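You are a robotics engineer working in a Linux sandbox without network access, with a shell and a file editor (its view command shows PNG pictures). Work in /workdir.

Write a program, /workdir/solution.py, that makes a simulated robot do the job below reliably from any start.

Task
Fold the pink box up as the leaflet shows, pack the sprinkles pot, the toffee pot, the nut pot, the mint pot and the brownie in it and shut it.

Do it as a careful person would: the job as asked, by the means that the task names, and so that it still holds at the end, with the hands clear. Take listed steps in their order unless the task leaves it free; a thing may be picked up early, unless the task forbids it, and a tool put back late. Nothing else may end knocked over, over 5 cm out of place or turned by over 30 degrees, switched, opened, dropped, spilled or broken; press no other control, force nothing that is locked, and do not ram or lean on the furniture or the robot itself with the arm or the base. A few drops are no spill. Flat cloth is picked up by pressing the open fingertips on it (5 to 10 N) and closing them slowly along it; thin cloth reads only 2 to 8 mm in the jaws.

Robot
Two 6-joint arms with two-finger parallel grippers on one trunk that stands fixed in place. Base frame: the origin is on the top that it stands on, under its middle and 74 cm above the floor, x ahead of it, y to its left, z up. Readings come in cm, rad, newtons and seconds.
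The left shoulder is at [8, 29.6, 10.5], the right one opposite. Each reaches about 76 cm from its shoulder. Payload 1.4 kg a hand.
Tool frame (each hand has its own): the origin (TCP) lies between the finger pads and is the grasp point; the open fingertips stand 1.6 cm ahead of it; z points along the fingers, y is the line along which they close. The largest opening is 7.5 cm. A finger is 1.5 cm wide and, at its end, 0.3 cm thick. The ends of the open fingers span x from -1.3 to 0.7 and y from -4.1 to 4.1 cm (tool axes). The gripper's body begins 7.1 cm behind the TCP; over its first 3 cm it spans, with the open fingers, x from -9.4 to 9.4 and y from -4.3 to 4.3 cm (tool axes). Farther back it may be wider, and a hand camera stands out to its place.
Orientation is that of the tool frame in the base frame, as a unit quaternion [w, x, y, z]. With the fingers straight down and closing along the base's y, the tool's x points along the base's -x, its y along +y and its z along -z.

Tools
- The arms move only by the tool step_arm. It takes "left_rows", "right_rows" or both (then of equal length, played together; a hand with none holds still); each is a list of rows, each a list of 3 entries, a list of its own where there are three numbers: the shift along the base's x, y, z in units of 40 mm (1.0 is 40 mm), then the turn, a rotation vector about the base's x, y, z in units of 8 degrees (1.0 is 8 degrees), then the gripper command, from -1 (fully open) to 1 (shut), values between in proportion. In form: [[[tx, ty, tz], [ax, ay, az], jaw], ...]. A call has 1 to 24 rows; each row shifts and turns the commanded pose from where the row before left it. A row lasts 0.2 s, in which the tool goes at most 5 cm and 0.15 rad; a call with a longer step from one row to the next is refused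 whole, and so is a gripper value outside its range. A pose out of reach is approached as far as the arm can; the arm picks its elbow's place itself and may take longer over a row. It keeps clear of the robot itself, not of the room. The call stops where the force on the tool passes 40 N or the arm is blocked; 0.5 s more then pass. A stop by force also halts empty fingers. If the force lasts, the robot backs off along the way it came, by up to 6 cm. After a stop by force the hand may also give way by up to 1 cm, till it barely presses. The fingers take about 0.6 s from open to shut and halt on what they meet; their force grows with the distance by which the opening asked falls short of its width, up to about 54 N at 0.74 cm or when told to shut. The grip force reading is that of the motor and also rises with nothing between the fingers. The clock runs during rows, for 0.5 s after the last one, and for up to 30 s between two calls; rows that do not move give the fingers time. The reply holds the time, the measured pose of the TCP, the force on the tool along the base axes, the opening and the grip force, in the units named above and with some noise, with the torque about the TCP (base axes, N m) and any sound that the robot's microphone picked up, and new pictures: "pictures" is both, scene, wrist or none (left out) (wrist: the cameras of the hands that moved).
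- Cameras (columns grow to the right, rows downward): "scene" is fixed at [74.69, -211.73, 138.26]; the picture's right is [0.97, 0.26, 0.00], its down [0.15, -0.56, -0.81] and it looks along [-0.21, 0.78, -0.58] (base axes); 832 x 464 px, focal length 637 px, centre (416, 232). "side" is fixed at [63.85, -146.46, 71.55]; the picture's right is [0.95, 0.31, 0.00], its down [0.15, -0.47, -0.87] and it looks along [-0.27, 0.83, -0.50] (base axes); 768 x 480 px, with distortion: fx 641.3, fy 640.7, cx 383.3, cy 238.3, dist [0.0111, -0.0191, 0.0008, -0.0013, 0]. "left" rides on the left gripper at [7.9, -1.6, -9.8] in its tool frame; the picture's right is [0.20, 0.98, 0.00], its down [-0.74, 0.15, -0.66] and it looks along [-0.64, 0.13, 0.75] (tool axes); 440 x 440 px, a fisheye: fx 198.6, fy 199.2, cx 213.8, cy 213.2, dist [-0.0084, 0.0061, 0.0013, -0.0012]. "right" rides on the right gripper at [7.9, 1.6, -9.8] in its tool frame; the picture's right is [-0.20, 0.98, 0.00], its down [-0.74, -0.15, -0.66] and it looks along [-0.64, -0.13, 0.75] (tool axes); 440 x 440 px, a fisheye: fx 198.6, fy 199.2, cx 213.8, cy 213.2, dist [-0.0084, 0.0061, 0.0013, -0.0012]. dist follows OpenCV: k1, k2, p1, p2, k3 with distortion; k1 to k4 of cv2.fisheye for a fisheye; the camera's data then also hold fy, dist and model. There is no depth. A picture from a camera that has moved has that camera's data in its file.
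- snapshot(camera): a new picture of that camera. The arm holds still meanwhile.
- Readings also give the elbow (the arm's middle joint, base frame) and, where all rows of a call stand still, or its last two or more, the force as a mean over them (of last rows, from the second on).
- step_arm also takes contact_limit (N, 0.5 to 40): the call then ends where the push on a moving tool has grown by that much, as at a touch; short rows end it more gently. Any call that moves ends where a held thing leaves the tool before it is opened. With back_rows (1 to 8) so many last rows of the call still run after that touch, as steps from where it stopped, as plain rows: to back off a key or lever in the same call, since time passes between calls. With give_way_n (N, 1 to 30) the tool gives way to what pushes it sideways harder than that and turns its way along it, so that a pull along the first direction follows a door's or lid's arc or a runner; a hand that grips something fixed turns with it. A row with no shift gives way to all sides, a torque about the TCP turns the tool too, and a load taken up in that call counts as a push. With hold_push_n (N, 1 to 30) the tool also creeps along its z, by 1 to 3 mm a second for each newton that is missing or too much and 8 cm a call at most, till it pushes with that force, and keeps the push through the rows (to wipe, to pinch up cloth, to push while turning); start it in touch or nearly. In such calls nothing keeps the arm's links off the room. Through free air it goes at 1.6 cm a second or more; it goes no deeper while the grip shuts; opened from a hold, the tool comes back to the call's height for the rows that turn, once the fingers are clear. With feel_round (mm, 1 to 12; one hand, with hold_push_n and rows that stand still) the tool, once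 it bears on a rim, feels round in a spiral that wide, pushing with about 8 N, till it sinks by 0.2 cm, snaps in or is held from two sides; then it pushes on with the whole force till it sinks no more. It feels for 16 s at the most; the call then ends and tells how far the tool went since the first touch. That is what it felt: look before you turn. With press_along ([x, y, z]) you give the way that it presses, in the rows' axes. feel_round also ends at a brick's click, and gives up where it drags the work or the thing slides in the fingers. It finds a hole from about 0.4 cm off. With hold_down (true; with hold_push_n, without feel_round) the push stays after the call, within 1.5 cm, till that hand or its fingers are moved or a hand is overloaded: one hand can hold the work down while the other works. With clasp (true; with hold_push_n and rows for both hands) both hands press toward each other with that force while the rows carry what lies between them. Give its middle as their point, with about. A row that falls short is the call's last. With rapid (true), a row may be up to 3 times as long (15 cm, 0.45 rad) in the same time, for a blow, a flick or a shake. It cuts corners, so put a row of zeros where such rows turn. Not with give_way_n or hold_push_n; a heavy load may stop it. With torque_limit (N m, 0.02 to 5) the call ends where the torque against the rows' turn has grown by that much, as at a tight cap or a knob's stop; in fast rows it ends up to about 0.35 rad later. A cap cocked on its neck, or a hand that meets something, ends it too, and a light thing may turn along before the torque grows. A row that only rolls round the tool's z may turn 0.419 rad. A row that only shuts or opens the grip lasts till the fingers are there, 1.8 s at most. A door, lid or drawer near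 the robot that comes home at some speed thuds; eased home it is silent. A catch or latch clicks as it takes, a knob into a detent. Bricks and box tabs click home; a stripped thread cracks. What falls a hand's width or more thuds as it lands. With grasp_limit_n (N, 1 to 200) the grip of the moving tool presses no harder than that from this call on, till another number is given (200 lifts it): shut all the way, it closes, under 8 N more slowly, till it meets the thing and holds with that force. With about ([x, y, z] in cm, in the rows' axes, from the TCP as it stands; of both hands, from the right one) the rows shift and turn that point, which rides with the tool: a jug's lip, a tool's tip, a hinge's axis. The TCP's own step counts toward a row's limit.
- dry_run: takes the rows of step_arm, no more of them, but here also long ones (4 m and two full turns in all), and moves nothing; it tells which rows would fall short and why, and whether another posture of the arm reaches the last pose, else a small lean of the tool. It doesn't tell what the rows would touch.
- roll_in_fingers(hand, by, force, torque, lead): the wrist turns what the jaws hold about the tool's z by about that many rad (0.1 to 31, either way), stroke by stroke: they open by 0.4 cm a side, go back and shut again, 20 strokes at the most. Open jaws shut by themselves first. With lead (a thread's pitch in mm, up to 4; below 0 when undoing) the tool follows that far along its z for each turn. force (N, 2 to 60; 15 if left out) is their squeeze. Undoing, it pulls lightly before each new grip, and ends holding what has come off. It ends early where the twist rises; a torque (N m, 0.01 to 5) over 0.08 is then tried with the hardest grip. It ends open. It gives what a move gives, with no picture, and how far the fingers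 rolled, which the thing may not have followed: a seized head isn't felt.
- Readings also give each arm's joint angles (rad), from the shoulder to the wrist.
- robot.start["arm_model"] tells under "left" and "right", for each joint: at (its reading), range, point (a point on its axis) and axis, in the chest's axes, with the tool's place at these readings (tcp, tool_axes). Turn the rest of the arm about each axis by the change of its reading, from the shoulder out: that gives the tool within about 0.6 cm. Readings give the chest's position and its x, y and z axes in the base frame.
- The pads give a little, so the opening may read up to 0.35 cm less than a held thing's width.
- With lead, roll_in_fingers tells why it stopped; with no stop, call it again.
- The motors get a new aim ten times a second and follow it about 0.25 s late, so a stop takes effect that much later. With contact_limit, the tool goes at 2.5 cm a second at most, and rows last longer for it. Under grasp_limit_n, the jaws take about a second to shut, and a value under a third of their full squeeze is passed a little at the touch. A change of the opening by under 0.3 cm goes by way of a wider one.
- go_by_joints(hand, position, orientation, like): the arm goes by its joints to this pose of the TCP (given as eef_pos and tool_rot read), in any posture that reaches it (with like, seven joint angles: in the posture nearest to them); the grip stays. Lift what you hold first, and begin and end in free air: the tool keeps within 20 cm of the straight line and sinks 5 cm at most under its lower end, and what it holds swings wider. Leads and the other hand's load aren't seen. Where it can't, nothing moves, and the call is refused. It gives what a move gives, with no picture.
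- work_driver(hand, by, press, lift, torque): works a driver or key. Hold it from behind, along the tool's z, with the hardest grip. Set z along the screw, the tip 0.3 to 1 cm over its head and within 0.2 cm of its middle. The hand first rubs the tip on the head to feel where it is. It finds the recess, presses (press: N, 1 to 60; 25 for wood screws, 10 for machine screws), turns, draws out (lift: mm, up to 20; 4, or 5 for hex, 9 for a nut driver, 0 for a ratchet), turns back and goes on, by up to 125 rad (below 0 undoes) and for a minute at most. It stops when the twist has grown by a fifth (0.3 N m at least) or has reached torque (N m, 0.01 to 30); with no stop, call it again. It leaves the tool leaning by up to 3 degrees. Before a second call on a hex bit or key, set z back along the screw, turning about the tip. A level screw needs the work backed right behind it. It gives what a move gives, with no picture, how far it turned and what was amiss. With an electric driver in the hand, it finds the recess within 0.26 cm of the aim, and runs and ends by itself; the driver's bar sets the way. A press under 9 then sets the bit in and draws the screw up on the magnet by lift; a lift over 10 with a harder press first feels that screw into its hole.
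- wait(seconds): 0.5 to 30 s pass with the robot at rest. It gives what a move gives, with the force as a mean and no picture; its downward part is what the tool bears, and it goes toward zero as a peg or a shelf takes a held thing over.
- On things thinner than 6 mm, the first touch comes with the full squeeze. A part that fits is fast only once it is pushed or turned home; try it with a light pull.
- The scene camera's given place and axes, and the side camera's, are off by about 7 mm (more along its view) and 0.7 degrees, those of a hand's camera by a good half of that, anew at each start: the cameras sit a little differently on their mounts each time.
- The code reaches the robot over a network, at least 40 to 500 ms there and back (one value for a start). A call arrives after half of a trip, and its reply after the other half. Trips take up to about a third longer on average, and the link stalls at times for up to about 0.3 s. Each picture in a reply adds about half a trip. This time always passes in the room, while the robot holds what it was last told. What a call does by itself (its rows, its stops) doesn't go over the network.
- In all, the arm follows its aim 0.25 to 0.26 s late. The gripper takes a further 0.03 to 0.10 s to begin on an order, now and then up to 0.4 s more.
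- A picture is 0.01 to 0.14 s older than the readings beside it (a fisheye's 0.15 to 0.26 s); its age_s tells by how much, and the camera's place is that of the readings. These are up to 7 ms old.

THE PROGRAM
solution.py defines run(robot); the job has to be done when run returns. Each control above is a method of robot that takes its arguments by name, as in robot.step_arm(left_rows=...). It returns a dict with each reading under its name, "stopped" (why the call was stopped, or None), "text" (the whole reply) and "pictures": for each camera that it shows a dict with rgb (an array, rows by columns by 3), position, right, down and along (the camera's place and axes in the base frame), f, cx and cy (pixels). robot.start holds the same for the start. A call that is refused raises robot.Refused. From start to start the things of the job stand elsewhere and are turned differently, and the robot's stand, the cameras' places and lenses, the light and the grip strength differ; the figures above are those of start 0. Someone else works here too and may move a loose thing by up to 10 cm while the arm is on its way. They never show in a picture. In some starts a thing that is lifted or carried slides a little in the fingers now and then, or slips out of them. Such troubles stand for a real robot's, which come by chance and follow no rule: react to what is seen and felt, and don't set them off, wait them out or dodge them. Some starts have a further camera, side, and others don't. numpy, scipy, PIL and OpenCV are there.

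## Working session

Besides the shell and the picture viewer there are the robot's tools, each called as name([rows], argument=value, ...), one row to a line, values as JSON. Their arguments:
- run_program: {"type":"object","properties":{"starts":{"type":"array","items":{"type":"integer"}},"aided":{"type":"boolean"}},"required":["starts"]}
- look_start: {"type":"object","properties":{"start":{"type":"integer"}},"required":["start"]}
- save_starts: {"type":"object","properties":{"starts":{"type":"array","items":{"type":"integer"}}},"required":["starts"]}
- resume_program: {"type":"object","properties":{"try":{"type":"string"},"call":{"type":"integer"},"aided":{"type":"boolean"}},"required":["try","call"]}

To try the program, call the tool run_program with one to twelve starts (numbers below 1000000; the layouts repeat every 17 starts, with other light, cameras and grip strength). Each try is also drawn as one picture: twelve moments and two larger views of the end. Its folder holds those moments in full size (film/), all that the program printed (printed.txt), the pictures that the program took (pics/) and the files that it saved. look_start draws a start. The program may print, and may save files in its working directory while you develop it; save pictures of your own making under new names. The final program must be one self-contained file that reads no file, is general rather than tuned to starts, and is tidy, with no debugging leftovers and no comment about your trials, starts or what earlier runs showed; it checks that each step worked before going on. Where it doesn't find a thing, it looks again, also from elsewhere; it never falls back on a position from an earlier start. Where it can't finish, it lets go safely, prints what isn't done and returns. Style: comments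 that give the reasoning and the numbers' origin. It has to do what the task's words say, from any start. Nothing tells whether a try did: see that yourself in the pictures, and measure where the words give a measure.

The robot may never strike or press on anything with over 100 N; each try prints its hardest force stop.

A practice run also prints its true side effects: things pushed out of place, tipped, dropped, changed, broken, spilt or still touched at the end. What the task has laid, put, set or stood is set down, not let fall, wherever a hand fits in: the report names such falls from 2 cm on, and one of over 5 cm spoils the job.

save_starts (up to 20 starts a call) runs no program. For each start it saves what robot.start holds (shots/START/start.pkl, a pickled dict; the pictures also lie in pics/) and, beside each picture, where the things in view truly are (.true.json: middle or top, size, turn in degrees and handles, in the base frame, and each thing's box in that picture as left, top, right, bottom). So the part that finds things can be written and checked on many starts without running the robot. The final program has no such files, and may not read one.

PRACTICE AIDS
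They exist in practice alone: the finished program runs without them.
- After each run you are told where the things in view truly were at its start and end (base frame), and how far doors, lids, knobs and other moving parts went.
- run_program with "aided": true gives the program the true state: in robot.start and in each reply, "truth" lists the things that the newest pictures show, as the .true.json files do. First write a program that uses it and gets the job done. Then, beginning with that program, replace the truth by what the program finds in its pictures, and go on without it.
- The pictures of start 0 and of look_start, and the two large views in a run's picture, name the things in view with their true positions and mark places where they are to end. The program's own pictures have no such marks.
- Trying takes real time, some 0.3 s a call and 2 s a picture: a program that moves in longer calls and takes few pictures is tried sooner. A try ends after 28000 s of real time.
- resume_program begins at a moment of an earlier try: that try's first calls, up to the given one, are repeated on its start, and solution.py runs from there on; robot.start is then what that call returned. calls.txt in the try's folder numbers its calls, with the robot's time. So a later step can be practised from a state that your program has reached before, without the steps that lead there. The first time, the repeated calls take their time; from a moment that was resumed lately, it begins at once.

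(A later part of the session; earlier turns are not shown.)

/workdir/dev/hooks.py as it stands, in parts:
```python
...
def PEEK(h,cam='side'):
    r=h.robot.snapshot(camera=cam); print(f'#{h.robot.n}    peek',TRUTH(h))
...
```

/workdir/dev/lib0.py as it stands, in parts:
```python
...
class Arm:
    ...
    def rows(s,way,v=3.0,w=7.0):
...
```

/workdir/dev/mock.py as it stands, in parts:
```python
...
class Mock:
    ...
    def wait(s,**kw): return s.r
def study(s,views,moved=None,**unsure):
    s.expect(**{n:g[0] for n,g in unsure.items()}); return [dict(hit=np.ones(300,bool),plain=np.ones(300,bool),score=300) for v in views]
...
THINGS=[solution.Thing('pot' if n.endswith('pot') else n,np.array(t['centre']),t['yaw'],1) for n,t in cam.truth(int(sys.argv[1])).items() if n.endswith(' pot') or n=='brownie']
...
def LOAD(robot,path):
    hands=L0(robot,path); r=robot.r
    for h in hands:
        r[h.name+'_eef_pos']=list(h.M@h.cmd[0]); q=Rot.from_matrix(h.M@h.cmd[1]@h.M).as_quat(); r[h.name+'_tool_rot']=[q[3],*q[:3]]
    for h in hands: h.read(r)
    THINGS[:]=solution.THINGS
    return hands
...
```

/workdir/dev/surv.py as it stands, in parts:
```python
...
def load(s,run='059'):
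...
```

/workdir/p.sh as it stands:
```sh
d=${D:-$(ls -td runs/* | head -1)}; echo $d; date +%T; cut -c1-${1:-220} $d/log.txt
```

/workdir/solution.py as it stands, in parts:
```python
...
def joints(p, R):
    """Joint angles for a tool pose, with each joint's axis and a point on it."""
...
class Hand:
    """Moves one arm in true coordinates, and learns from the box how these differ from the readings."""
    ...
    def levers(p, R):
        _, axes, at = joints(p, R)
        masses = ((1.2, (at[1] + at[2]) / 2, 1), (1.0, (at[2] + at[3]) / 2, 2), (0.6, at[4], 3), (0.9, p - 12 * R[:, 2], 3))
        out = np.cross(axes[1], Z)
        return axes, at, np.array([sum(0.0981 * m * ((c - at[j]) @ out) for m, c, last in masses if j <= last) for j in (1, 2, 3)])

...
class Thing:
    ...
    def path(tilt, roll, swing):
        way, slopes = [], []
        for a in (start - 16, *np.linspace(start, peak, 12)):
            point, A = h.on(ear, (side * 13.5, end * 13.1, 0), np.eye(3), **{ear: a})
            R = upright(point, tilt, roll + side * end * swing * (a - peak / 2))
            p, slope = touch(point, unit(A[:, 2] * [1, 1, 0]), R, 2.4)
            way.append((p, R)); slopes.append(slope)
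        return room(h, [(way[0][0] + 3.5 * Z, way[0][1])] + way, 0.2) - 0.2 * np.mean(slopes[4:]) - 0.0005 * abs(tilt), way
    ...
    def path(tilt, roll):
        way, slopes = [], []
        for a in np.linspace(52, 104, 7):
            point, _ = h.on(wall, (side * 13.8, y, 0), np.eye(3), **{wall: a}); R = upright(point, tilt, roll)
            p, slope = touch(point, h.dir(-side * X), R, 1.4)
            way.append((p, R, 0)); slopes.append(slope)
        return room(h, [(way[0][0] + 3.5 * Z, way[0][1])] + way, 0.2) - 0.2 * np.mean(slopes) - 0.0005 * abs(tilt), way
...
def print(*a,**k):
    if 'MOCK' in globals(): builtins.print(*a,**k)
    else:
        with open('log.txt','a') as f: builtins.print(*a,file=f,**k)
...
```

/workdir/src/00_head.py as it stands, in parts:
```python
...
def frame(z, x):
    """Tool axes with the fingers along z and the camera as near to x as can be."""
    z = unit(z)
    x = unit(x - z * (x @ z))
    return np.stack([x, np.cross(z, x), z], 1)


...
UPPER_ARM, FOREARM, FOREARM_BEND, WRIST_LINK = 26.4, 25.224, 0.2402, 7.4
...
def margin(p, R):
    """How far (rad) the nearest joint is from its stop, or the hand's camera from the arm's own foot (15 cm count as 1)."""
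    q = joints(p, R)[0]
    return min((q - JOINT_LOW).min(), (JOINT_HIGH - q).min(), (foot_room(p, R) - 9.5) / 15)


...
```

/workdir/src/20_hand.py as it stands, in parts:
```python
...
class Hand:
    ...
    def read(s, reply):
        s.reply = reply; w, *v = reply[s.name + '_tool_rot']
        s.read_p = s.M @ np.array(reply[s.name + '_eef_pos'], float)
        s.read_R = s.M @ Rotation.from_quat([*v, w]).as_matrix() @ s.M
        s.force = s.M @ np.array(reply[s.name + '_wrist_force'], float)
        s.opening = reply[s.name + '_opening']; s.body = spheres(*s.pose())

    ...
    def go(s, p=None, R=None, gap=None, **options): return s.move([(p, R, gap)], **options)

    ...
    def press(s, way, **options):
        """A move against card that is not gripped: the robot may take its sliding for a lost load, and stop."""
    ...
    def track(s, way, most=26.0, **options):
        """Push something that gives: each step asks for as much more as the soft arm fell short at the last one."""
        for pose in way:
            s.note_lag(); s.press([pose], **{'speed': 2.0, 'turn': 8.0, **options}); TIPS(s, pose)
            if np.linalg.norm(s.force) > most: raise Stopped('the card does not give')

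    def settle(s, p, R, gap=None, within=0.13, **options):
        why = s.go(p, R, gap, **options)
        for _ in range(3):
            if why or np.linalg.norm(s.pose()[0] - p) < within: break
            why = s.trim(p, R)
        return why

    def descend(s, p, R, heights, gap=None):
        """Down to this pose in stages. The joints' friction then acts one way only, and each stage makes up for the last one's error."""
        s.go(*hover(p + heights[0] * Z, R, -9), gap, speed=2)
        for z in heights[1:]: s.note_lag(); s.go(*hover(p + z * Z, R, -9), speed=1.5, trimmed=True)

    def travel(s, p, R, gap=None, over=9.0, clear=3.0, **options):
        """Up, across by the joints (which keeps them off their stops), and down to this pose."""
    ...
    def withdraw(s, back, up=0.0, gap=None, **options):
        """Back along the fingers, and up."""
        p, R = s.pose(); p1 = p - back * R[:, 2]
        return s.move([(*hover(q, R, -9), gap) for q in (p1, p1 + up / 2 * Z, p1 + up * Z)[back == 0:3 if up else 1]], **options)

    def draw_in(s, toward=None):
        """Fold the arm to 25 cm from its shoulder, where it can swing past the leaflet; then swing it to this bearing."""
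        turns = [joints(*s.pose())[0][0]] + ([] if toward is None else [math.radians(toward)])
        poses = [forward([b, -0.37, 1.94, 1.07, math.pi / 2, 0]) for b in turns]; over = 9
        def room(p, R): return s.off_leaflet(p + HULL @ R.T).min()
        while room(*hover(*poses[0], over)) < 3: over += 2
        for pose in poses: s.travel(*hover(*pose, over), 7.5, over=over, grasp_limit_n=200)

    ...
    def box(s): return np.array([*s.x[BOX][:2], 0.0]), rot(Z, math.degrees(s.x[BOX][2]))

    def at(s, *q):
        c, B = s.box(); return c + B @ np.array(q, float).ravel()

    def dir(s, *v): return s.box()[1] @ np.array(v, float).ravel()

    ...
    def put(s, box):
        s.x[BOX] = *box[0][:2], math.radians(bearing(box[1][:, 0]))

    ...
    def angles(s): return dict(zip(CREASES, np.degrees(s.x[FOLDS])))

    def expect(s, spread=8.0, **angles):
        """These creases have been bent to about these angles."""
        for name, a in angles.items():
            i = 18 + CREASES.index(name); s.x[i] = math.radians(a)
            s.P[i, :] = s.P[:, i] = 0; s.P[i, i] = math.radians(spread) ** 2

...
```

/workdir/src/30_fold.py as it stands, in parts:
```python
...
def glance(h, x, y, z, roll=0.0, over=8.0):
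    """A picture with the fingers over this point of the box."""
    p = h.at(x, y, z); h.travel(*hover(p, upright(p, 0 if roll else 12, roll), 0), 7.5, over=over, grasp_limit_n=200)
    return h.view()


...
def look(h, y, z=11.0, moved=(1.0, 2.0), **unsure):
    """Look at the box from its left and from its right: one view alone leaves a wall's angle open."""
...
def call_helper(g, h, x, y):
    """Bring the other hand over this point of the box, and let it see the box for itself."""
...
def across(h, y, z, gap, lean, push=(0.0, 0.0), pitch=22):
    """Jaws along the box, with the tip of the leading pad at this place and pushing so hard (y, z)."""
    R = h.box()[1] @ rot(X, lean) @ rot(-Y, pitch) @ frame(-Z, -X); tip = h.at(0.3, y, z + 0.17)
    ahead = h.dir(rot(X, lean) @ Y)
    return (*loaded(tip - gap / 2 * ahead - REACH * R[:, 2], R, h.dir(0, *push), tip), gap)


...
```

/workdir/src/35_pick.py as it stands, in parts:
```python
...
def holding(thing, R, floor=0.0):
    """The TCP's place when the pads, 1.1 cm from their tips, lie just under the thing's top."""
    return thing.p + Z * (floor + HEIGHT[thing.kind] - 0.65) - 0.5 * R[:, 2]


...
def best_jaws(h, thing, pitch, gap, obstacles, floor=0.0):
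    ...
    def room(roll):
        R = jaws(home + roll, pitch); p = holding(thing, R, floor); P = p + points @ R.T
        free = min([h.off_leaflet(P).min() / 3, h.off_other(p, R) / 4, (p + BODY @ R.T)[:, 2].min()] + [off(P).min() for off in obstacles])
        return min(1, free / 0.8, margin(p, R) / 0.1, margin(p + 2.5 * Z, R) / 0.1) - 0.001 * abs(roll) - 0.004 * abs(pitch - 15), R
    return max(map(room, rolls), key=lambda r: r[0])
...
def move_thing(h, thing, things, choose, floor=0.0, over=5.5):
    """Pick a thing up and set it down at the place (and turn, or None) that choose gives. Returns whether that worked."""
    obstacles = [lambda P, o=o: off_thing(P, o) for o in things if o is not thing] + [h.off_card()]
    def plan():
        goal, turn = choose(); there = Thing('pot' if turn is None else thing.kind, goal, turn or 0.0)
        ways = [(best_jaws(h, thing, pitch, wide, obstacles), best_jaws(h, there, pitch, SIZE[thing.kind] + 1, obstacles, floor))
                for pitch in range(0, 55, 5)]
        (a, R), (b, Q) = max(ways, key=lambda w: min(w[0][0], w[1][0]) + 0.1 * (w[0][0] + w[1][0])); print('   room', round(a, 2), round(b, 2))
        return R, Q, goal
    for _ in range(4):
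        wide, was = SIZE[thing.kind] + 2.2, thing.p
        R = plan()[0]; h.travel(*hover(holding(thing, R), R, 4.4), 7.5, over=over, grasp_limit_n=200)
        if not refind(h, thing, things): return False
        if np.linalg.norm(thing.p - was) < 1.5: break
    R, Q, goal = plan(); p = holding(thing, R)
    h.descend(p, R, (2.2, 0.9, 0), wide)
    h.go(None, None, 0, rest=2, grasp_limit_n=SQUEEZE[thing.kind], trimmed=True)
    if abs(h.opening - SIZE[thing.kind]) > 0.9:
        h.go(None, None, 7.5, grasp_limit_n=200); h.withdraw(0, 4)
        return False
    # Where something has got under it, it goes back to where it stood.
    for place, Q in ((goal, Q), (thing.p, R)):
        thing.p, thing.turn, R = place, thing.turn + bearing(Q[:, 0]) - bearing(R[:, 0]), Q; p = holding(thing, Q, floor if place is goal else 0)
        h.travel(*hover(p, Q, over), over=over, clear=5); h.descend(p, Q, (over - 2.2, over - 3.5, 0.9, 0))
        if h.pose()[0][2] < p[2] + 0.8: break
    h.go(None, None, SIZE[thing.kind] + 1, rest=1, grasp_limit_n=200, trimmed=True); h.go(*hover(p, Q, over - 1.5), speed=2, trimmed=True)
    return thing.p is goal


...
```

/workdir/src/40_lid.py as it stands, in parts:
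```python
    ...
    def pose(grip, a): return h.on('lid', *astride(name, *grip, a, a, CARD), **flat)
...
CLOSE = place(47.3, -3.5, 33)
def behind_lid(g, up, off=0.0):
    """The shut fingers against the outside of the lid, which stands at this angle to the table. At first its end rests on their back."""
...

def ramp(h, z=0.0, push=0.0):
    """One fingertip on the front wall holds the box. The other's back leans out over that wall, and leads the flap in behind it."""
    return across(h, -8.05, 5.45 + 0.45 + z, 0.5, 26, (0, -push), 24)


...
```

View /tmp/m.png

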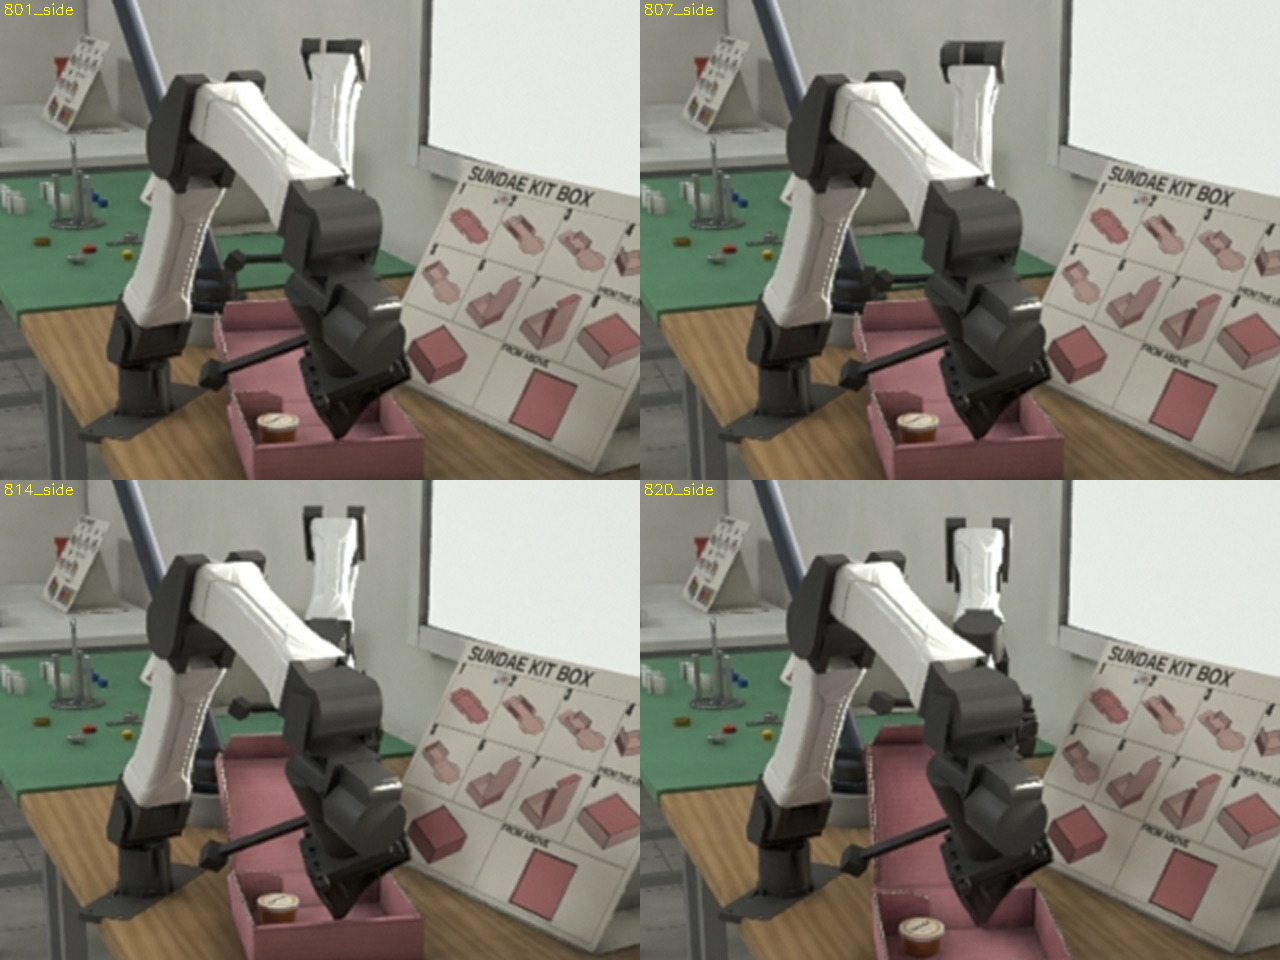

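```bash
cd /workdir && cat > dev/t16.py <<'E'
import sys,pickle,glob; sys.path.insert(0,'.')
from solution import *
import builtins
for run in sys.argv[1:]:
    L=pickle.load(open(f'runs/{run}/moves.pkl','rb')); rows=[]; last=None
    for cmd,p,R,F,T,st in L:
        qc,qm=joints(*cmd)[0],joints(p,R)[0]
        if last is not None and not st and np.abs(F).max()<8: rows.append(np.r_[np.degrees(qc-qm),np.degrees(qm-last),Hand.levers(p,R)[2],np.degrees(qm[2])])
        last=qm
    A=np.array(rows); builtins.print(run,len(A))
    for j in (1,2,3,4):
      for lo,hi in ((0,70),(70,180)):
        o=[]
        for sg in (1,-1):
            k=(A[:,6+j]*sg>0.25)&(A[:,6+j]*sg<6)&(A[:,-1]>lo)&(A[:,-1]<hi); o+=[k.sum(),np.percentile(A[k,j],[20,50,80]).round(2) if k.sum()>2 else None]
        builtins.print(' J',j+1,'elbow',lo,hi,*o)
E
python3 dev/t16.py 070_start26 061_start3 057_start16 2>&1 | head -30; ls runs | sed -n '40,75p' | tr '\n' ' '
```

```text
070_start26 187
 J 2 elbow 0 70 22 [-2.31 -1.49  0.55] 26 [-2.37 -1.95 -1.5 ]
 J 2 elbow 70 180 27 [-1.1  -0.02  0.32] 29 [-1.35 -1.07 -0.82]
 J 3 elbow 0 70 24 [1.79 2.33 2.91] 17 [-1.16  2.31  3.11]
 J 3 elbow 70 180 27 [-0.39  0.35  0.69] 20 [-0.59 -0.34  0.03]
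 J 4 elbow 0 70 16 [-1.39 -0.49  1.48] 30 [-2.41 -1.5  -0.69]
 J 4 elbow 70 180 23 [-0.02  0.7   1.29] 33 [-1.12 -0.09  0.89]
 J 5 elbow 0 70 10 [0.19 0.56 0.9 ] 15 [-0.68 -0.34 -0.09]
 J 5 elbow 70 180 19 [-0.13  0.22  0.73] 29 [-1.05 -0.82 -0.21]
061_start3 151
 J 2 elbow 0 70 6 [0.62 1.33 2.72] 3 [-0.73 -0.69  0.34]
 J 2 elbow 70 180 34 [0.13 0.3  0.48] 28 [-0.19 -0.05  0.16]
 J 3 elbow 0 70 5 [-1.06 -0.66  0.41] 4 [-4.84 -1.64 -0.24]
 J 3 elbow 70 180 37 [-0.41 -0.16  0.15] 27 [-0.51 -0.25 -0.08]
 J 4 elbow 0 70 5 [0.46 1.01 2.56] 3 [-0.51 -0.41 -0.22]
 J 4 elbow 70 180 14 [-1.07  0.4   0.64] 41 [-0.65 -0.42 -0.  ]
 J 5 elbow 0 70 1 None 2 None
 J 5 elbow 70 180 28 [-0.36  0.25  0.44] 22 [-0.42 -0.18  0.58]
Traceback (most recent call last):
  File "/workdir/dev/t16.py", line 5, in <module>
    L=pickle.load(open(f'runs/{run}/moves.pkl','rb')); rows=[]; last=None
                  ~~~~^^^^^^^^^^^^^^^^^^^^^^^^^^^^^^
FileNotFoundError: [Errno 2] No such file or directory: 'runs/057_start16/moves.pkl'
038_start3 039_start3 040_start3 041_start3 042_start3 043_start3 044_start3 045_start3 046_start3 047_start3 048_start3 049_start3 050_start3 051_start3 052_start3 053_start3 054_start3 055_start3 056_start3 057_start3 058_start3 059_start17 059_start21 059_start23 059_start26 059_start29 059_start3 059_start33 059_start39 060_start21 060_start26 060_start3 061_start3 062_start26 063_start26 064_start26 
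```

```bash
cd /workdir
python3 - <<'E'
p='src/40_lid.py'; s=open(p).read()
i=s.index('def ramp(')
s=s[:i]+'''def astride_front(h, depth, gap, lean):
    """The jaws astride the front wall, the inner finger's tip so far below its top; with a gap to spare, they stand evenly round it."""
    t = math.radians(lean); spare = max(0, gap * math.cos(t) - 0.97 - depth * math.tan(t))
    return across(h, -8.33 + depth * math.tan(t) + spare / 2, 5.45 - depth, gap, lean, pitch=24)


def shut(h, g):
    call_helper(g, h, 3, 12); start = g.angles['back'] + g.angles['lid']
    p, R, _ = behind_lid(g, start, 0.5); g.travel(p - 4 * R[:, 2], R, 0, grasp_limit_n=200)
    h.study([glance(h, -2, -11, 11, 60)], (0.5, 1))
    q, Q, gap = astride_front(h, 2.2, 3.2, 0); h.travel(q + 5 * Z, Q, gap, grasp_limit_n=200); h.descend(q, Q, (3.2, 1.5, 0))
    h.go(None, None, 0, rest=2, grasp_limit_n=35, trimmed=True); PEEK(h)
    q, Q = h.pose(); c, B = h.box(); h.put((c + B[:, 1] * ((q - c) @ B[:, 1] + 8.81), B))
    g.read(h.reply); g.settle(p - 3 * R[:, 2], R, within=0.2); g.go(p, R, speed=1.2, trimmed=True); PEEK(h)
    for ups in (np.linspace(start, 40, 5), np.arange(50, 71, 10), (80, 90), (100, 110, 118)):
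        g.press([behind_lid(g, up) for up in ups], speed=1.2, turn=4); PEEK(h)
    h.read(g.reply); h.go(None, None, 1.5, grasp_limit_n=200, trimmed=True)
    h.track([astride_front(h, *w) for w in ((1.0, 1.5, 0), (0.7, 1.5, 12), (0.5, 1.5, 22), (0.5, 1.5, 26))], speed=0.6, turn=4); PEEK(h)
    g.read(h.reply); g.press([behind_lid(g, up) for up in (130, 140)], speed=1.2, turn=4); PEEK(h)
    for up in (150, 155, 160, 165, 170, 173):
        g.track([behind_lid(g, up)], speed=0.6); PEEK(h)
    h.read(g.reply); h.withdraw(5, 2); PEEK(h)
    for up in (177, 180, 183):
        g.track([behind_lid(g, up)], speed=0.6); PEEK(h)
    p, R = g.pose(); g.go(p + 1.5 * Z, R, speed=0.3); PEEK(h); g.go(p + 5 * Z, R, speed=1); PEEK(h)
    for hand in (h, g): hand.expect(1.5, back=89, lid=89, flap=90, wingL=90, wingR=90)
    g.draw_in()
'''
open(p,'w').write(s)
p='src/35_pick.py'; s=open(p).read()
s=s.replace("""        return min(1, free / 0.8, margin(p, R) / 0.1, margin(p + 2.5 * Z, R) / 0.1) - 0.001 * abs(roll) - 0.004 * abs(pitch - 15), R""",
"""        # With the elbow nearly straight, the wrist's friction swings the tips by a centimetre.
        stretched = max(0, FOREARM_BEND + 0.65 - joints(p + 2 * Z, R)[0][2])
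        return min(1, free / 0.8, margin(p, R) / 0.1, margin(p + 2.5 * Z, R) / 0.1) - stretched - 0.001 * abs(roll) - 0.004 * abs(pitch - 15), R""")
s=s.replace("""    # Where something has got under it, it goes back to where it stood.
""","""    high = (h.pose()[0] - p)[2]
    # Where something has got under it, it goes back to where it stood.
""")
s=s.replace("p = holding(thing, Q, floor if place is goal else 0)","p = holding(thing, Q, high + floor * (place is goal))")
s=s.replace("(over - 2.2, over - 3.5, 0.9, 0))\n        if h.pose()[0][2] < p[2] + 0.8: break","(over - 2.2, 2.2, 0.9, 0))\n        if h.pose()[0][2] < p[2] + 1.2: break")
open(p,'w').write(s)
E
cat > dev/e6.py <<'E'
def job(robot):
    h,g=LOAD(robot,'070_start26/state_e.pkl'); THINGS[:]=[]
    look(h,2,12,moved=(1,2))
    shut(h,g); h.robot.wait(seconds=20); PEEK(h); PEEK(h,'scene')
E
cat b.sh dev/common.py | head -30; sh b.sh dev/e6.py && time python3 dev/mock.py 9
```

```text
cat src/[0-8]*.py dev/hooks.py dev/common.py $1 > solution.py
python3 - $1 <<'P'
import re,sys
open('solution.py','a').write('\nSTATES='+repr({p:open('runs/'+p,'rb').read().hex() for p in re.findall(r"LOAD\(robot,'([^']+)'",open(sys.argv[1]).read())})+'\n')
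P
def down(h,pitch=0,lean=0,roll=0):
    """fingers down, camera toward the lid; pitch: tips away from the lid; lean: tips toward box +x"""
    return rot(h.dir(0,-1,0),lean)@rot(h.dir(-1,0,0),pitch)@frame(-Z,h.dir(Y))@rot(Z,roll)
def calibrate(h):
    views=[]
    for x,y,z,pi,le,ro in [(0,0,12,5,0,0),(0,-12,8,20,0,0),(6,0,6,10,25,0),(0,-8,7,5,0,70),(-8,-2,5,25,-25,0),(0,-8,6,10,0,-60),(0,4,5,-10,0,0),(0,-4,18,30,0,0)]:
        h.go(h.at(x,y,z),down(h,pi,le,ro),rest=0)
        v=h.view(); views.append(v)
        if len(views)==1: h.learn_mount(views)
        h.study([v],(0,0))
    h.learn_mount(views)
def run(robot):
    try: job(robot)
    except (Stopped,GiveUp) as e:
        import traceback; builtins.print('ABORT',repr(e)[:200]); print('ABORT',repr(e)[:200],[f'{f.name}:{f.lineno}' for f in traceback.extract_tb(e.__traceback__)][1:])
   !! other arm 2.8 row 2 of 3 left shut:1399
   !! other arm 2.7 row 1 of 2 left shut:1399
   !! other arm 2.8 row 0 of 2 left shut:1399
   !! other arm 2.9 row 0 of 2 left shut:1399
mock done
real	0m3.297s
user	0m3.384s
sys	0m0.124s
```

resume_program(try="070_start26", call=712, aided=true)

```text
start 26: the program ran to its end; ended at 1638 s after 81 calls; force stops 0; side effects: none; picture: runs/071_start26/film.png
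truly, at the start (base frame, cm): pink box middle [27.6, -28.6, 0.2], turned 55.0 degrees; sprinkles pot middle [55.1, -45.6, 1.4], turned -38.0 degrees; pink box inside top [27.5, -28.5, 0.3], turned 55.0 degrees; toffee pot middle [20.1, 0.4, 1.4], turned -152.0 degrees; nut pot middle [35.6, -57.5, 1.4], turned 55.0 degrees; mint pot middle [42.3, -67.2, 1.4], turned -33.0 degrees; brownie middle [63.3, -55.0, 1.2], turned 154.0 degrees; black shaft seal middle [28.3, 15.6, 0.7], turned -43.0 degrees; pink box left side middle [21.1, -37.8, 0.2], turned to 0.0 degrees (shut 90.0, open 0.0); pink box left front ear middle [30.8, -44.5, 0.2], turned to -0.0 degrees (shut 90.0, open 0.0); pink box left back ear middle [11.6, -31.0, 0.2], turned to 0.0 degrees (shut 90.0, open 0.0); pink box front wall middle [37.2, -35.3, 0.2], turned to -0.0 degrees (shut 90.0, open 0.0); pink box wall top middle [39.6, -37.0, 0.2], turned to -0.0 degrees (shut 90.0, open 0.0); pink box inner wall middle [41.9, -38.6, 0.2], turned to 0.0 degrees (shut 90.0, open 0.0); pink box back wall middle [18.0, -21.8, 0.2], turned to -0.0 degrees (shut 90.0, open 0.0); pink box left lid wing middle [2.7, -23.6, 0.2], turned to 0.0 degrees (shut 90.0, open 0.0)
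truly, at the end (base frame, cm): pink box middle [31.3, -35.4, 0.2], turned 29.0 degrees; sprinkles pot middle [37.8, -38.6, 1.7], turned -61.0 degrees; pink box inside top [31.2, -35.3, 0.3], turned 29.0 degrees; toffee pot middle [25.6, -33.5, 1.7], turned 72.0 degrees; nut pot middle [66.5, -46.6, 1.4], turned 81.0 degrees; mint pot middle [64.6, -37.5, 1.4], turned 12.0 degrees; brownie middle [64.4, -52.2, 1.2], turned 133.0 degrees; pink box wall top middle [35.6, -43.2, 5.3], turned to 88.3 degrees (shut 90.0, open 0.0); pink box front wall middle [35.7, -43.4, 2.7], turned to 89.4 degrees (shut 90.0, open 0.0); pink box inner wall middle [35.4, -42.8, 2.8], turned to 90.9 degrees (shut 90.0, open 0.0); pink box left front ear middle [30.5, -46.0, 2.8], turned to 89.6 degrees (shut 90.0, open 0.0); pink box left side middle [23.7, -39.7, 2.7], turned to 89.1 degrees (shut 90.0, open 0.0); pink box right side middle [38.8, -31.2, 2.7], turned to 89.6 degrees (shut 90.0, open 0.0); pink box lid flap middle [27.8, -29.2, 20.9], turned to 85.5 degrees (shut 90.0, open 0.0); pink box left lid wing middle [19.8, -31.8, 12.6], turned to 90.2 degrees (shut 90.0, open 0.0); pink box lid middle [26.0, -26.0, 12.7], turned to 49.3 degrees (shut 90.0, open 0.0)
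truly, parts that move: pink box left side turns from 90 (shut) to 0 (open) degrees: 0 at the start, 0 to 89.4 on the way, 89.1 at the end; pink box left front ear turns from 90 (shut) to 0 (open) degrees: -0 at the start, -0 to 89.6 on the way, 89.6 at the end; pink box left back ear turns from 90 (shut) to 0 (open) degrees: 0 at the start, 0 to 90.3 on the way, 90.1 at the end; pink box front wall turns from 90 (shut) to 0 (open) degrees: -0 at the start, -0 to 89.9 on the way, 89.4 at the end; pink box wall top turns from 90 (shut) to 0 (open) degrees: -0 at the start, -0 to 89.5 on the way, 88.3 at the end; pink box inner wall turns from 90 (shut) to 0 (open) degrees: 0 at the start, 0 to 91.1 on the way, 90.9 at the end; pink box back wall turns from 90 (shut) to 0 (open) degrees: -0 at the start, -0 to 90.5 on the way, 87.2 at the end; pink box left lid wing turns from 90 (shut) to 0 (open) degrees: 0 at the start, 0 to 163.5 on the way, 90.2 at the end
```

```bash
cd /workdir && sh p.sh 190 | grep -v "glance\|call_helper" | sed 's/earBL=90 earBR=95 //; s/front=89 inner=90 //; s/sideL=89 sideR=90 //' | tail -75
```

```text
#731r shut:1389       t=1550 box[-0.54 -8.83  7.75] err[-0.15 -0.   -0.43] r[ 0.6  1.2 -0.6] F[-0. -0.  1.] o=3.17/3.20 g=0.2  
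#732r shut:1389       t=1551 box[-0.5  -8.81  6.31] err[-0.26  0.01 -0.6 ] r[ 0.8  1.5 -0.8] F[ 0. -2.  0.] o=3.17/3.20 g=0.0  
#733r shut:1389       t=1552 box[-0.32 -8.92  5.27] err[-0.2  -0.07 -0.3 ] r[ 0.4  1.3 -0.8] F[-0.  1.  0.] o=3.17/3.20 g=0.0  
#734r shut:1390       t=1555 box[-0.15 -9.04  5.23] err[-0.04 -0.18 -0.34] r[ 0.3  0.9 -0.7] F[-0.  1.  0.] o=0.9/0.00 g=33.7  
#735    peek BOX[31.2,-35.7,0.2] 34 tilt0 flap=85 front=90 inner=91 lid=-2 top=90 wingL=90 wingR=93
#736l shut:1392       t=1556 box[-5.36 33.25  4.67] err[-0.2   0.38 -0.38] r[ 0.9  0.5 -0.4] F[-0.  2.  1.] o=0.0/0.00 g=39.5  
#737l shut:1392       t=1557 box[-5.12 32.74  5.22] err[-0.16  0.24 -0.22] r[ 0.6  0.5 -0.7] F[-1.  2.  1.] o=0.0/0.00 g=40.0  
#738l shut:1392       t=1559 box[-5.31 30.35  3.52] err[-0.12  0.37 -0.29] r[ 0.9  0.1 -0.9] F[-1.  2.  1.] o=0.0/0.00 g=39.3  
#739    peek BOX[31.2,-35.7,0.2] 34 tilt0 flap=85 front=90 inner=91 lid=-2 top=90 wingL=90 wingR=93
#740l shut:1394       t=1560 box[-5.11 29.91  4.42] err[0.07 0.04 0.13] r[-0.6 -0.3 -0.7] F[ 1. -1. -2.] o=0.0/0.00 g=39.7  
#741l shut:1394       t=1562 box[-5.13 29.16  6.82] err[ 0.04 -0.01  0.29] r[-1.  -0.6 -0.5] F[ 1.  1. -3.] o=0.0/0.00 g=40.6  
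#742l shut:1394       t=1563 box[-5.05 28.08  8.81] err[ 0.12 -0.13  0.14] r[-1.  -0.5 -0.2] F[ 1. -1. -2.] o=0.0/0.00 g=39.6  
#743l shut:1394       t=1564 box[-4.84 26.85 10.61] err[ 0.17 -0.04  0.02] r[-0.4 -0.8 -0.2] F[ 1.  1. -2.] o=0.0/0.00 g=39.7  
#744l shut:1394       t=1565 box[-4.49 25.51 12.16] err[ 0.24  0.34 -0.17] r[ 0.6 -0.8 -0. ] F[-1.  4. -1.] o=0.0/0.00 g=39.5  
#745    peek BOX[31.2,-35.7,0.2] 34 tilt0 flap=85 front=90 inner=91 lid=3 top=89 wingL=90 wingR=93
#746l shut:1394       t=1567 box[-4.15 23.14 13.27] err[ 0.16  0.38 -0.7 ] r[ 1.3 -0.3  0.3] F[-0.  2. -0.] o=0.0/0.00 g=40.1  
#747l shut:1394       t=1569 box[-3.99 20.28 14.81] err[-0.07  0.3  -0.49] r[ 1.2 -0.1 -0.7] F[-1.  4. -1.] o=0.0/0.00 g=39.7  
#748l shut:1394       t=1570 box[-3.6  17.16 16.32] err[-0.06  0.06  0.18] r[-0.7 -0.5 -0.9] F[-0.  3.  0.] o=0.0/0.00 g=39.6  
#749    peek BOX[31.3,-35.7,0.2] 34 tilt0 flap=85 front=90 inner=91 lid=9 top=89 wingL=90 wingR=93
#750l shut:1394       t=1572 box[-3.23 14.2  16.78] err[-0.06  0.    0.36] r[-0.7 -0.5 -0.9] F[-1.  3.  0.] o=0.0/0.00 g=39.8  
#751l shut:1394       t=1573 box[-2.81 11.31 16.69] err[-0.02 -0.12  0.52] r[-0.7 -0.5 -0.8] F[-1.  4.  0.] o=0.0/0.00 g=39.7  
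#752    peek BOX[31.3,-35.7,0.2] 34 tilt0 flap=85 front=90 inner=91 lid=8 top=89 wingL=90 wingR=93
#753l shut:1394       t=1575 box[-2.83  8.8  16.39] err[-0.01 -0.    0.58] r[-1.  -0.6 -0.9] F[-0.  4.  0.] o=0.0/0.00 g=40.0  
#754l shut:1394       t=1576 box[-2.81  7.24 15.72] err[ 0.04 -0.    0.64] r[-1.1 -1.  -0.6] F[-1.  5.  1.] o=0.0/0.00 g=40.1  
#755l shut:1394       t=1578 box[-2.86  6.19 15.11] err[ 0.03 -0.01  0.75] r[-1.2 -0.9 -0.5] F[-1.  5.  2.] o=0.0/0.00 g=40.6  
#756    peek BOX[31.3,-35.7,0.2] 34 tilt0 flap=85 front=90 inner=91 lid=25 top=89 wingL=90 wingR=93
#757r shut:1395       t=1579 box[-0.12 -8.84  5.21] err[-0.01 -0.2  -0.37] r[ 0.2  0.9 -0.5] F[0. 1. 2.] o=1.5/1.50 g=0.0  
#758r shut:1396       t=1580 box[-0.13 -9.11  6.07] err[ 0.24 -0.48 -0.48] r[-0.6  0.3 -0.3] F[-0.  0. -2.] o=1.5/1.50 g=0.0  
      tips [ 0.6 -9.9  4.5] [ 0.6 -8.4  4.5] off [ 0.3 -0.3 -0.1] [ 0.3 -0.3 -0.1]
#759r shut:1396       t=1582 box[-0.5  -9.49  6.26] err[ 0.12 -0.89 -0.5 ] r[-1.6  0.5 -0.8] F[ 1.  2. -1.] o=1.5/1.50 g=0.6  
      tips [ 0.2 -9.9  4.6] [ 0.2 -8.5  4.9] off [-0.1 -0.5 -0. ] [-0.1 -0.5 -0. ]
#760r shut:1396       t=1584 box[-0.29 -9.7   6.  ] err[ 0.22 -1.28 -0.78] r[-2.8  0.5  0.1] F[-1.  0. -0.] o=1.51/1.50 g=0.8  
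      tips [ 0.4 -9.8  4.3] [ 0.4 -8.4  4.8] off [ 0.1 -0.4 -0.3] [ 0.1 -0.4 -0.3]
#761r shut:1396       t=1585 box[-0.38 -9.44  6.13] err[ 0.23 -1.34 -0.84] r[-3.1  0.5  0.3] F[-1.  1.  0.] o=1.51/1.50 g=1.4  
      tips [ 0.3 -9.4  4.4] [ 0.3 -8.1  5.1] off [ 0.  -0.1 -0.1] [ 0.  -0.1 -0.1]
#762    peek BOX[31.1,-35.7,0.2] 32 tilt0 earBR=94 flap=85 front=90 inner=91 lid=25 sideL=89 top=88 wingL=90 wingR=93
#763l shut:1397       t=1586 box[-2.81  4.67 13.96] err[0.08 0.05 0.57] r[-0.9 -0.7 -0.5] F[-0.  6.  2.] o=0.0/0.00 g=40.5  
#764l shut:1397       t=1588 box[-2.72  3.27 13.46] err[ 0.16 -0.09  0.97] r[-1.8 -0.4 -0.3] F[-1.  6.  1.] o=0.0/0.00 g=39.9  
#765    peek BOX[31.1,-35.6,0.2] 32 tilt0 back=90 earBR=94 flap=85 front=90 inner=91 lid=43 top=88 wingL=90 wingR=93
#766l shut:1399       t=1590 box[-3.02  2.45 11.14] err[ 0.22 -0.28  1.13] r[-2.5 -0.9 -0.3] F[0. 5. 1.] o=0.0/0.00 g=39.7  
      tips [-2.9  1.  10.3] [-2.9  1.  10.3] off [ 0.1 -0.2  0.1] [ 0.1 -0.2  0.1]
#767    peek BOX[31.0,-35.4,0.2] 31 tilt0 back=90 earBR=94 flap=85 front=90 inner=91 lid=57 sideR=90 top=88 wingR=93
#768l shut:1399       t=1592 box[-3.    2.18 10.39] err[ 0.29 -0.29  1.17] r[-2.5 -1.1 -0.2] F[-1.  5.  1.] o=0.0/0.00 g=39.9  
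      tips [-2.9  0.7  9.5] [-2.9  0.7  9.5] off [0.1 0.  0. ] [0.1 0.  0. ]
#769    peek BOX[31.0,-35.4,0.2] 31 tilt0 back=90 earBR=94 flap=85 front=90 inner=91 lid=62 sideR=90 top=88 wingR=93
#770l shut:1399       t=1594 box[-3.03  1.87  9.73] err[ 0.33 -0.19  1.22] r[-2.4 -1.1 -0.1] F[-1.  5.  1.] o=0.0/0.00 g=40.3  
      tips [-3.   0.5  8.8] [-3.   0.5  8.8] off [0.  0.1 0. ] [0.  0.1 0. ]
#771    peek BOX[31.0,-35.4,0.2] 31 tilt0 back=90 earBR=94 flap=91 front=89 inner=91 lid=67 sideR=90 top=88 wingR=93
#772l shut:1399       t=1595 box[-3.08  1.2   9.24] err[ 0.32 -0.41  1.49] r[-3.  -1.1 -0.1] F[-1.  9.  3.] o=0.0/0.00 g=40.0  
      tips [-3.  -0.2  8.3] [-3.  -0.2  8.3] off [-0.  -0.2  0.3] [-0.  -0.2  0.3]
#773    peek BOX[31.3,-35.5,0.2] 30 tilt0 back=90 earBR=94 flap=94 front=90 inner=91 lid=69 sideR=90 top=88 wingR=93
#774l shut:1399       t=1597 box[-2.97  0.77  8.56] err[ 0.41 -0.77  1.81] r[-4.  -1.2  0.2] F[-0.  6.  3.] o=0.0/0.00 g=39.9  
      tips [-2.9 -0.6  7.5] [-2.9 -0.6  7.5] off [ 0.1 -0.4  0.3] [ 0.1 -0.4  0.3]
#775    peek BOX[31.3,-35.6,0.2] 30 tilt0 back=90 earBR=94 flap=101 front=90 inner=91 lid=74 sideR=90 top=88 wingR=93
#776l shut:1399       t=1598 box[-3.02  1.18  7.4 ] err[ 0.46 -0.64  1.45] r[-3.  -1.1  0.3] F[-0.  5.  2.] o=0.0/0.00 g=39.4  
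      tips [-3.  -0.1  6.3] [-3.  -0.1  6.3] off [ 0.   0.2 -0.4] [ 0.   0.2 -0.4]
#777    peek BOX[31.2,-35.4,0.2] 30 tilt0 back=88 earBR=94 flap=102 front=89 inner=91 lid=85 sideR=90 top=88 wingR=93
#778r shut:1400       t=1601 box[ -2.23 -11.64  11.48] err[ 0.23 -0.4  -0.79] r[-0.3  0.8 -0.4] F[ 0.  1. -0.] o=1.52/1.50 g=0.1  
#779    peek BOX[31.2,-35.4,0.2] 30 tilt0 back=88 earBR=94 flap=92 front=89 inner=91 lid=85 sideR=90 top=88 wingR=93
#780l shut:1402       t=1602 box[-3.09  1.01  7.09] err[ 0.43 -0.59  1.43] r[-2.8 -1.1  0.2] F[ 1. -1.  4.] o=0.0/0.00 g=39.6  
      tips [-3.  -0.3  6. ] [-3.  -0.3  6. ] off [-0.   0.1 -0.1] [-0.   0.1 -0.1]
#781    peek BOX[31.2,-35.4,0.2] 30 tilt0 back=90 earBR=94 flap=95 front=89 inner=91 lid=83 sideR=90 top=88 wingR=93
#782l shut:1402       t=1604 box[-3.06  0.87  7.01] err[ 0.44 -0.65  1.82] r[-3.3 -1.2  0.1] F[-0.  3.  6.] o=0.0/0.00 g=39.9  
      tips [-3.  -0.5  6. ] [-3.  -0.5  6. ] off [ 0.  -0.   0.4] [ 0.  -0.   0.4]
#783    peek BOX[31.2,-35.4,0.2] 30 tilt0 back=90 earBR=94 flap=95 front=89 inner=91 lid=83 sideR=90 top=88 wingR=93
#784l shut:1402       t=1605 box[-3.03  0.36  6.91] err[ 0.46 -1.21  2.59] r[-5.4 -1.6  0. ] F[-1.  6.  6.] o=0.0/0.00 g=39.6  
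      tips [-3.  -1.   5.9] [-3.  -1.   5.9] off [ 0.  -0.6  0.8] [ 0.  -0.6  0.8]
#785    peek BOX[31.2,-35.4,0.2] 30 tilt0 back=90 earBR=94 flap=95 front=89 inner=91 lid=83 sideR=90 top=88 wingR=93
#786l shut:1403       t=1610 box[-2.87  0.39  8.11] err[ 0.16  0.01 -0.27] r[-0.1 -0.1  0.2] F[ 1. -6.  0.] o=0.0/0.00 g=39.6  
#787    peek BOX[31.2,-35.4,0.2] 29 tilt0 back=87 earBR=94 flap=92 front=89 inner=91 lid=82 sideR=90 top=88 wingR=93
#788l shut:1403       t=1612 box[-2.85  0.26 11.49] err[ 0.18 -0.11 -0.4 ] r[-0.5 -0.2  0.2] F[ 1. -1. -1.] o=0.0/0.00 g=39.9  
#789    peek BOX[31.3,-35.5,0.2] 29 tilt0 earBR=91 flap=86 front=89 inner=91 lid=69 sideR=90 top=88 wingL=90 wingR=93
#790l shut:1405       t=1616 box[-12.48  43.49  17.94] err[-0.09 -0.12  0.  ] r[-0.6 -0.1 -1.2] F[ 1. -1.  1.] o=7.49/7.50 g=0.0  
#792    peek BOX[31.3,-35.4,0.2] 29 tilt0 flap=86 front=89 inner=91 lid=49 top=88 wingL=90 wingR=93
#793    peek BOX[31.3,-35.4,0.2] 29 tilt0 flap=86 front=89 inner=91 lid=49 top=88 wingL=90 wingR=93
```

```bash
cd /workdir
cat > dev/e6.py <<'E'
def job(robot):
    h,g=LOAD(robot,'070_start26/state_e.pkl'); THINGS[:]=[]
    look(h,2,12,moved=(1,2))
    h.travel(*across(h,-5.95,7,0,0),grasp_limit_n=200)
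    R=h.box()[1]@frame(-Z,Y); p=h.at(4.13,-5.95,2.9)
    h.travel(p+5*Z,R,6.4); h.descend(p,R,(4,2,0)); h.go(None,None,0,rest=2,grasp_limit_n=12,trimmed=True)
    h.go(p+h.dir(-0.4,2.2,0.1),R,speed=0.5,trimmed=True); h.go(None,None,5.8,grasp_limit_n=200,trimmed=True); h.withdraw(0,6)
    shut(h,g); h.robot.wait(seconds=20); PEEK(h); PEEK(h,'scene')
E
sed -i '/across(h,-5.95/d' dev/e6.py; sh b.sh dev/e6.py && python3 dev/mock.py 9
```

```text
   !! other arm 2.8 row 2 of 3 left shut:1399
   !! other arm 2.7 row 1 of 2 left shut:1399
   !! other arm 2.8 row 0 of 2 left shut:1399
   !! other arm 2.9 row 0 of 2 left shut:1399
mock done
```

resume_program(try="070_start26", call=712, aided=true)

```text
start 26: the program ran to its end; ended at 1653 s after 90 calls; force stops 0; side effects: none; picture: runs/072_start26/film.png
truly, at the start (base frame, cm): pink box middle [27.6, -28.6, 0.2], turned 55.0 degrees; sprinkles pot middle [55.1, -45.6, 1.4], turned -38.0 degrees; pink box inside top [27.5, -28.5, 0.3], turned 55.0 degrees; toffee pot middle [20.1, 0.4, 1.4], turned -152.0 degrees; nut pot middle [35.6, -57.5, 1.4], turned 55.0 degrees; mint pot middle [42.3, -67.2, 1.4], turned -33.0 degrees; brownie middle [63.3, -55.0, 1.2], turned 154.0 degrees; black shaft seal middle [28.3, 15.6, 0.7], turned -43.0 degrees; pink box left side middle [21.1, -37.8, 0.2], turned to 0.0 degrees (shut 90.0, open 0.0); pink box left front ear middle [30.8, -44.5, 0.2], turned to -0.0 degrees (shut 90.0, open 0.0); pink box left back ear middle [11.6, -31.0, 0.2], turned to 0.0 degrees (shut 90.0, open 0.0); pink box front wall middle [37.2, -35.3, 0.2], turned to -0.0 degrees (shut 90.0, open 0.0); pink box wall top middle [39.6, -37.0, 0.2], turned to -0.0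 degrees (shut 90.0, open 0.0); pink box inner wall middle [41.9, -38.6, 0.2], turned to 0.0 degrees (shut 90.0, open 0.0); pink box back wall middle [18.0, -21.8, 0.2], turned to -0.0 degrees (shut 90.0, open 0.0); pink box left lid wing middle [2.7, -23.6, 0.2], turned to 0.0 degrees (shut 90.0, open 0.0)
truly, at the end (base frame, cm): pink box middle [31.6, -35.7, 0.2], turned 31.0 degrees; sprinkles pot middle [37.9, -38.9, 1.7], turned -59.0 degrees; pink box inside top [31.5, -35.5, 0.3], turned 31.0 degrees; toffee pot middle [25.9, -33.9, 1.7], turned 73.0 degrees; nut pot middle [66.5, -46.6, 1.4], turned 81.0 degrees; mint pot middle [64.6, -37.5, 1.4], turned 12.0 degrees; brownie middle [64.4, -52.2, 1.2], turned 133.0 degrees; pink box wall top middle [36.1, -43.3, 5.3], turned to 88.8 degrees (shut 90.0, open 0.0); pink box front wall middle [36.3, -43.6, 2.7], turned to 89.4 degrees (shut 90.0, open 0.0); pink box inner wall middle [35.9, -43.0, 2.8], turned to 90.4 degrees (shut 90.0, open 0.0); pink box left front ear middle [31.1, -46.2, 2.7], turned to 89.6 degrees (shut 90.0, open 0.0); pink box left side middle [24.1, -40.1, 2.7], turned to 89.2 degrees (shut 90.0, open 0.0); pink box right side middle [39.1, -31.3, 2.7], turned to 89.6 degrees (shut 90.0, open 0.0); pink box lid flap middle [28.0, -29.7, 20.9], turned to 85.4 degrees (shut 90.0, open 0.0); pink box left lid wing middle [20.1, -32.4, 12.6], turned to 90.2 degrees (shut 90.0, open 0.0); pink box lid middle [26.1, -26.5, 12.6], turned to 49.6 degrees (shut 90.0, open 0.0)
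truly, parts that move: pink box left side turns from 90 (shut) to 0 (open) degrees: 0 at the start, 0 to 89.2 on the way, 89.2 at the end; pink box left front ear turns from 90 (shut) to 0 (open) degrees: -0 at the start, -0 to 89.6 on the way, 89.6 at the end; pink box left back ear turns from 90 (shut) to 0 (open) degrees: 0 at the start, 0 to 90.1 on the way, 88.4 at the end; pink box front wall turns from 90 (shut) to 0 (open) degrees: -0 at the start, -0 to 90.2 on the way, 89.4 at the end; pink box wall top turns from 90 (shut) to 0 (open) degrees: -0 at the start, -0 to 90.3 on the way, 88.8 at the end; pink box inner wall turns from 90 (shut) to 0 (open) degrees: 0 at the start, 0 to 90.5 on the way, 90.4 at the end; pink box back wall turns from 90 (shut) to 0 (open) degrees: -0 at the start, -0 to 90.5 on the way, 87.3 at the end; pink box left lid wing turns from 90 (shut) to 0 (open) degrees: 0 at the start, 0 to 90.3 on the way, 90.2 at the end
```

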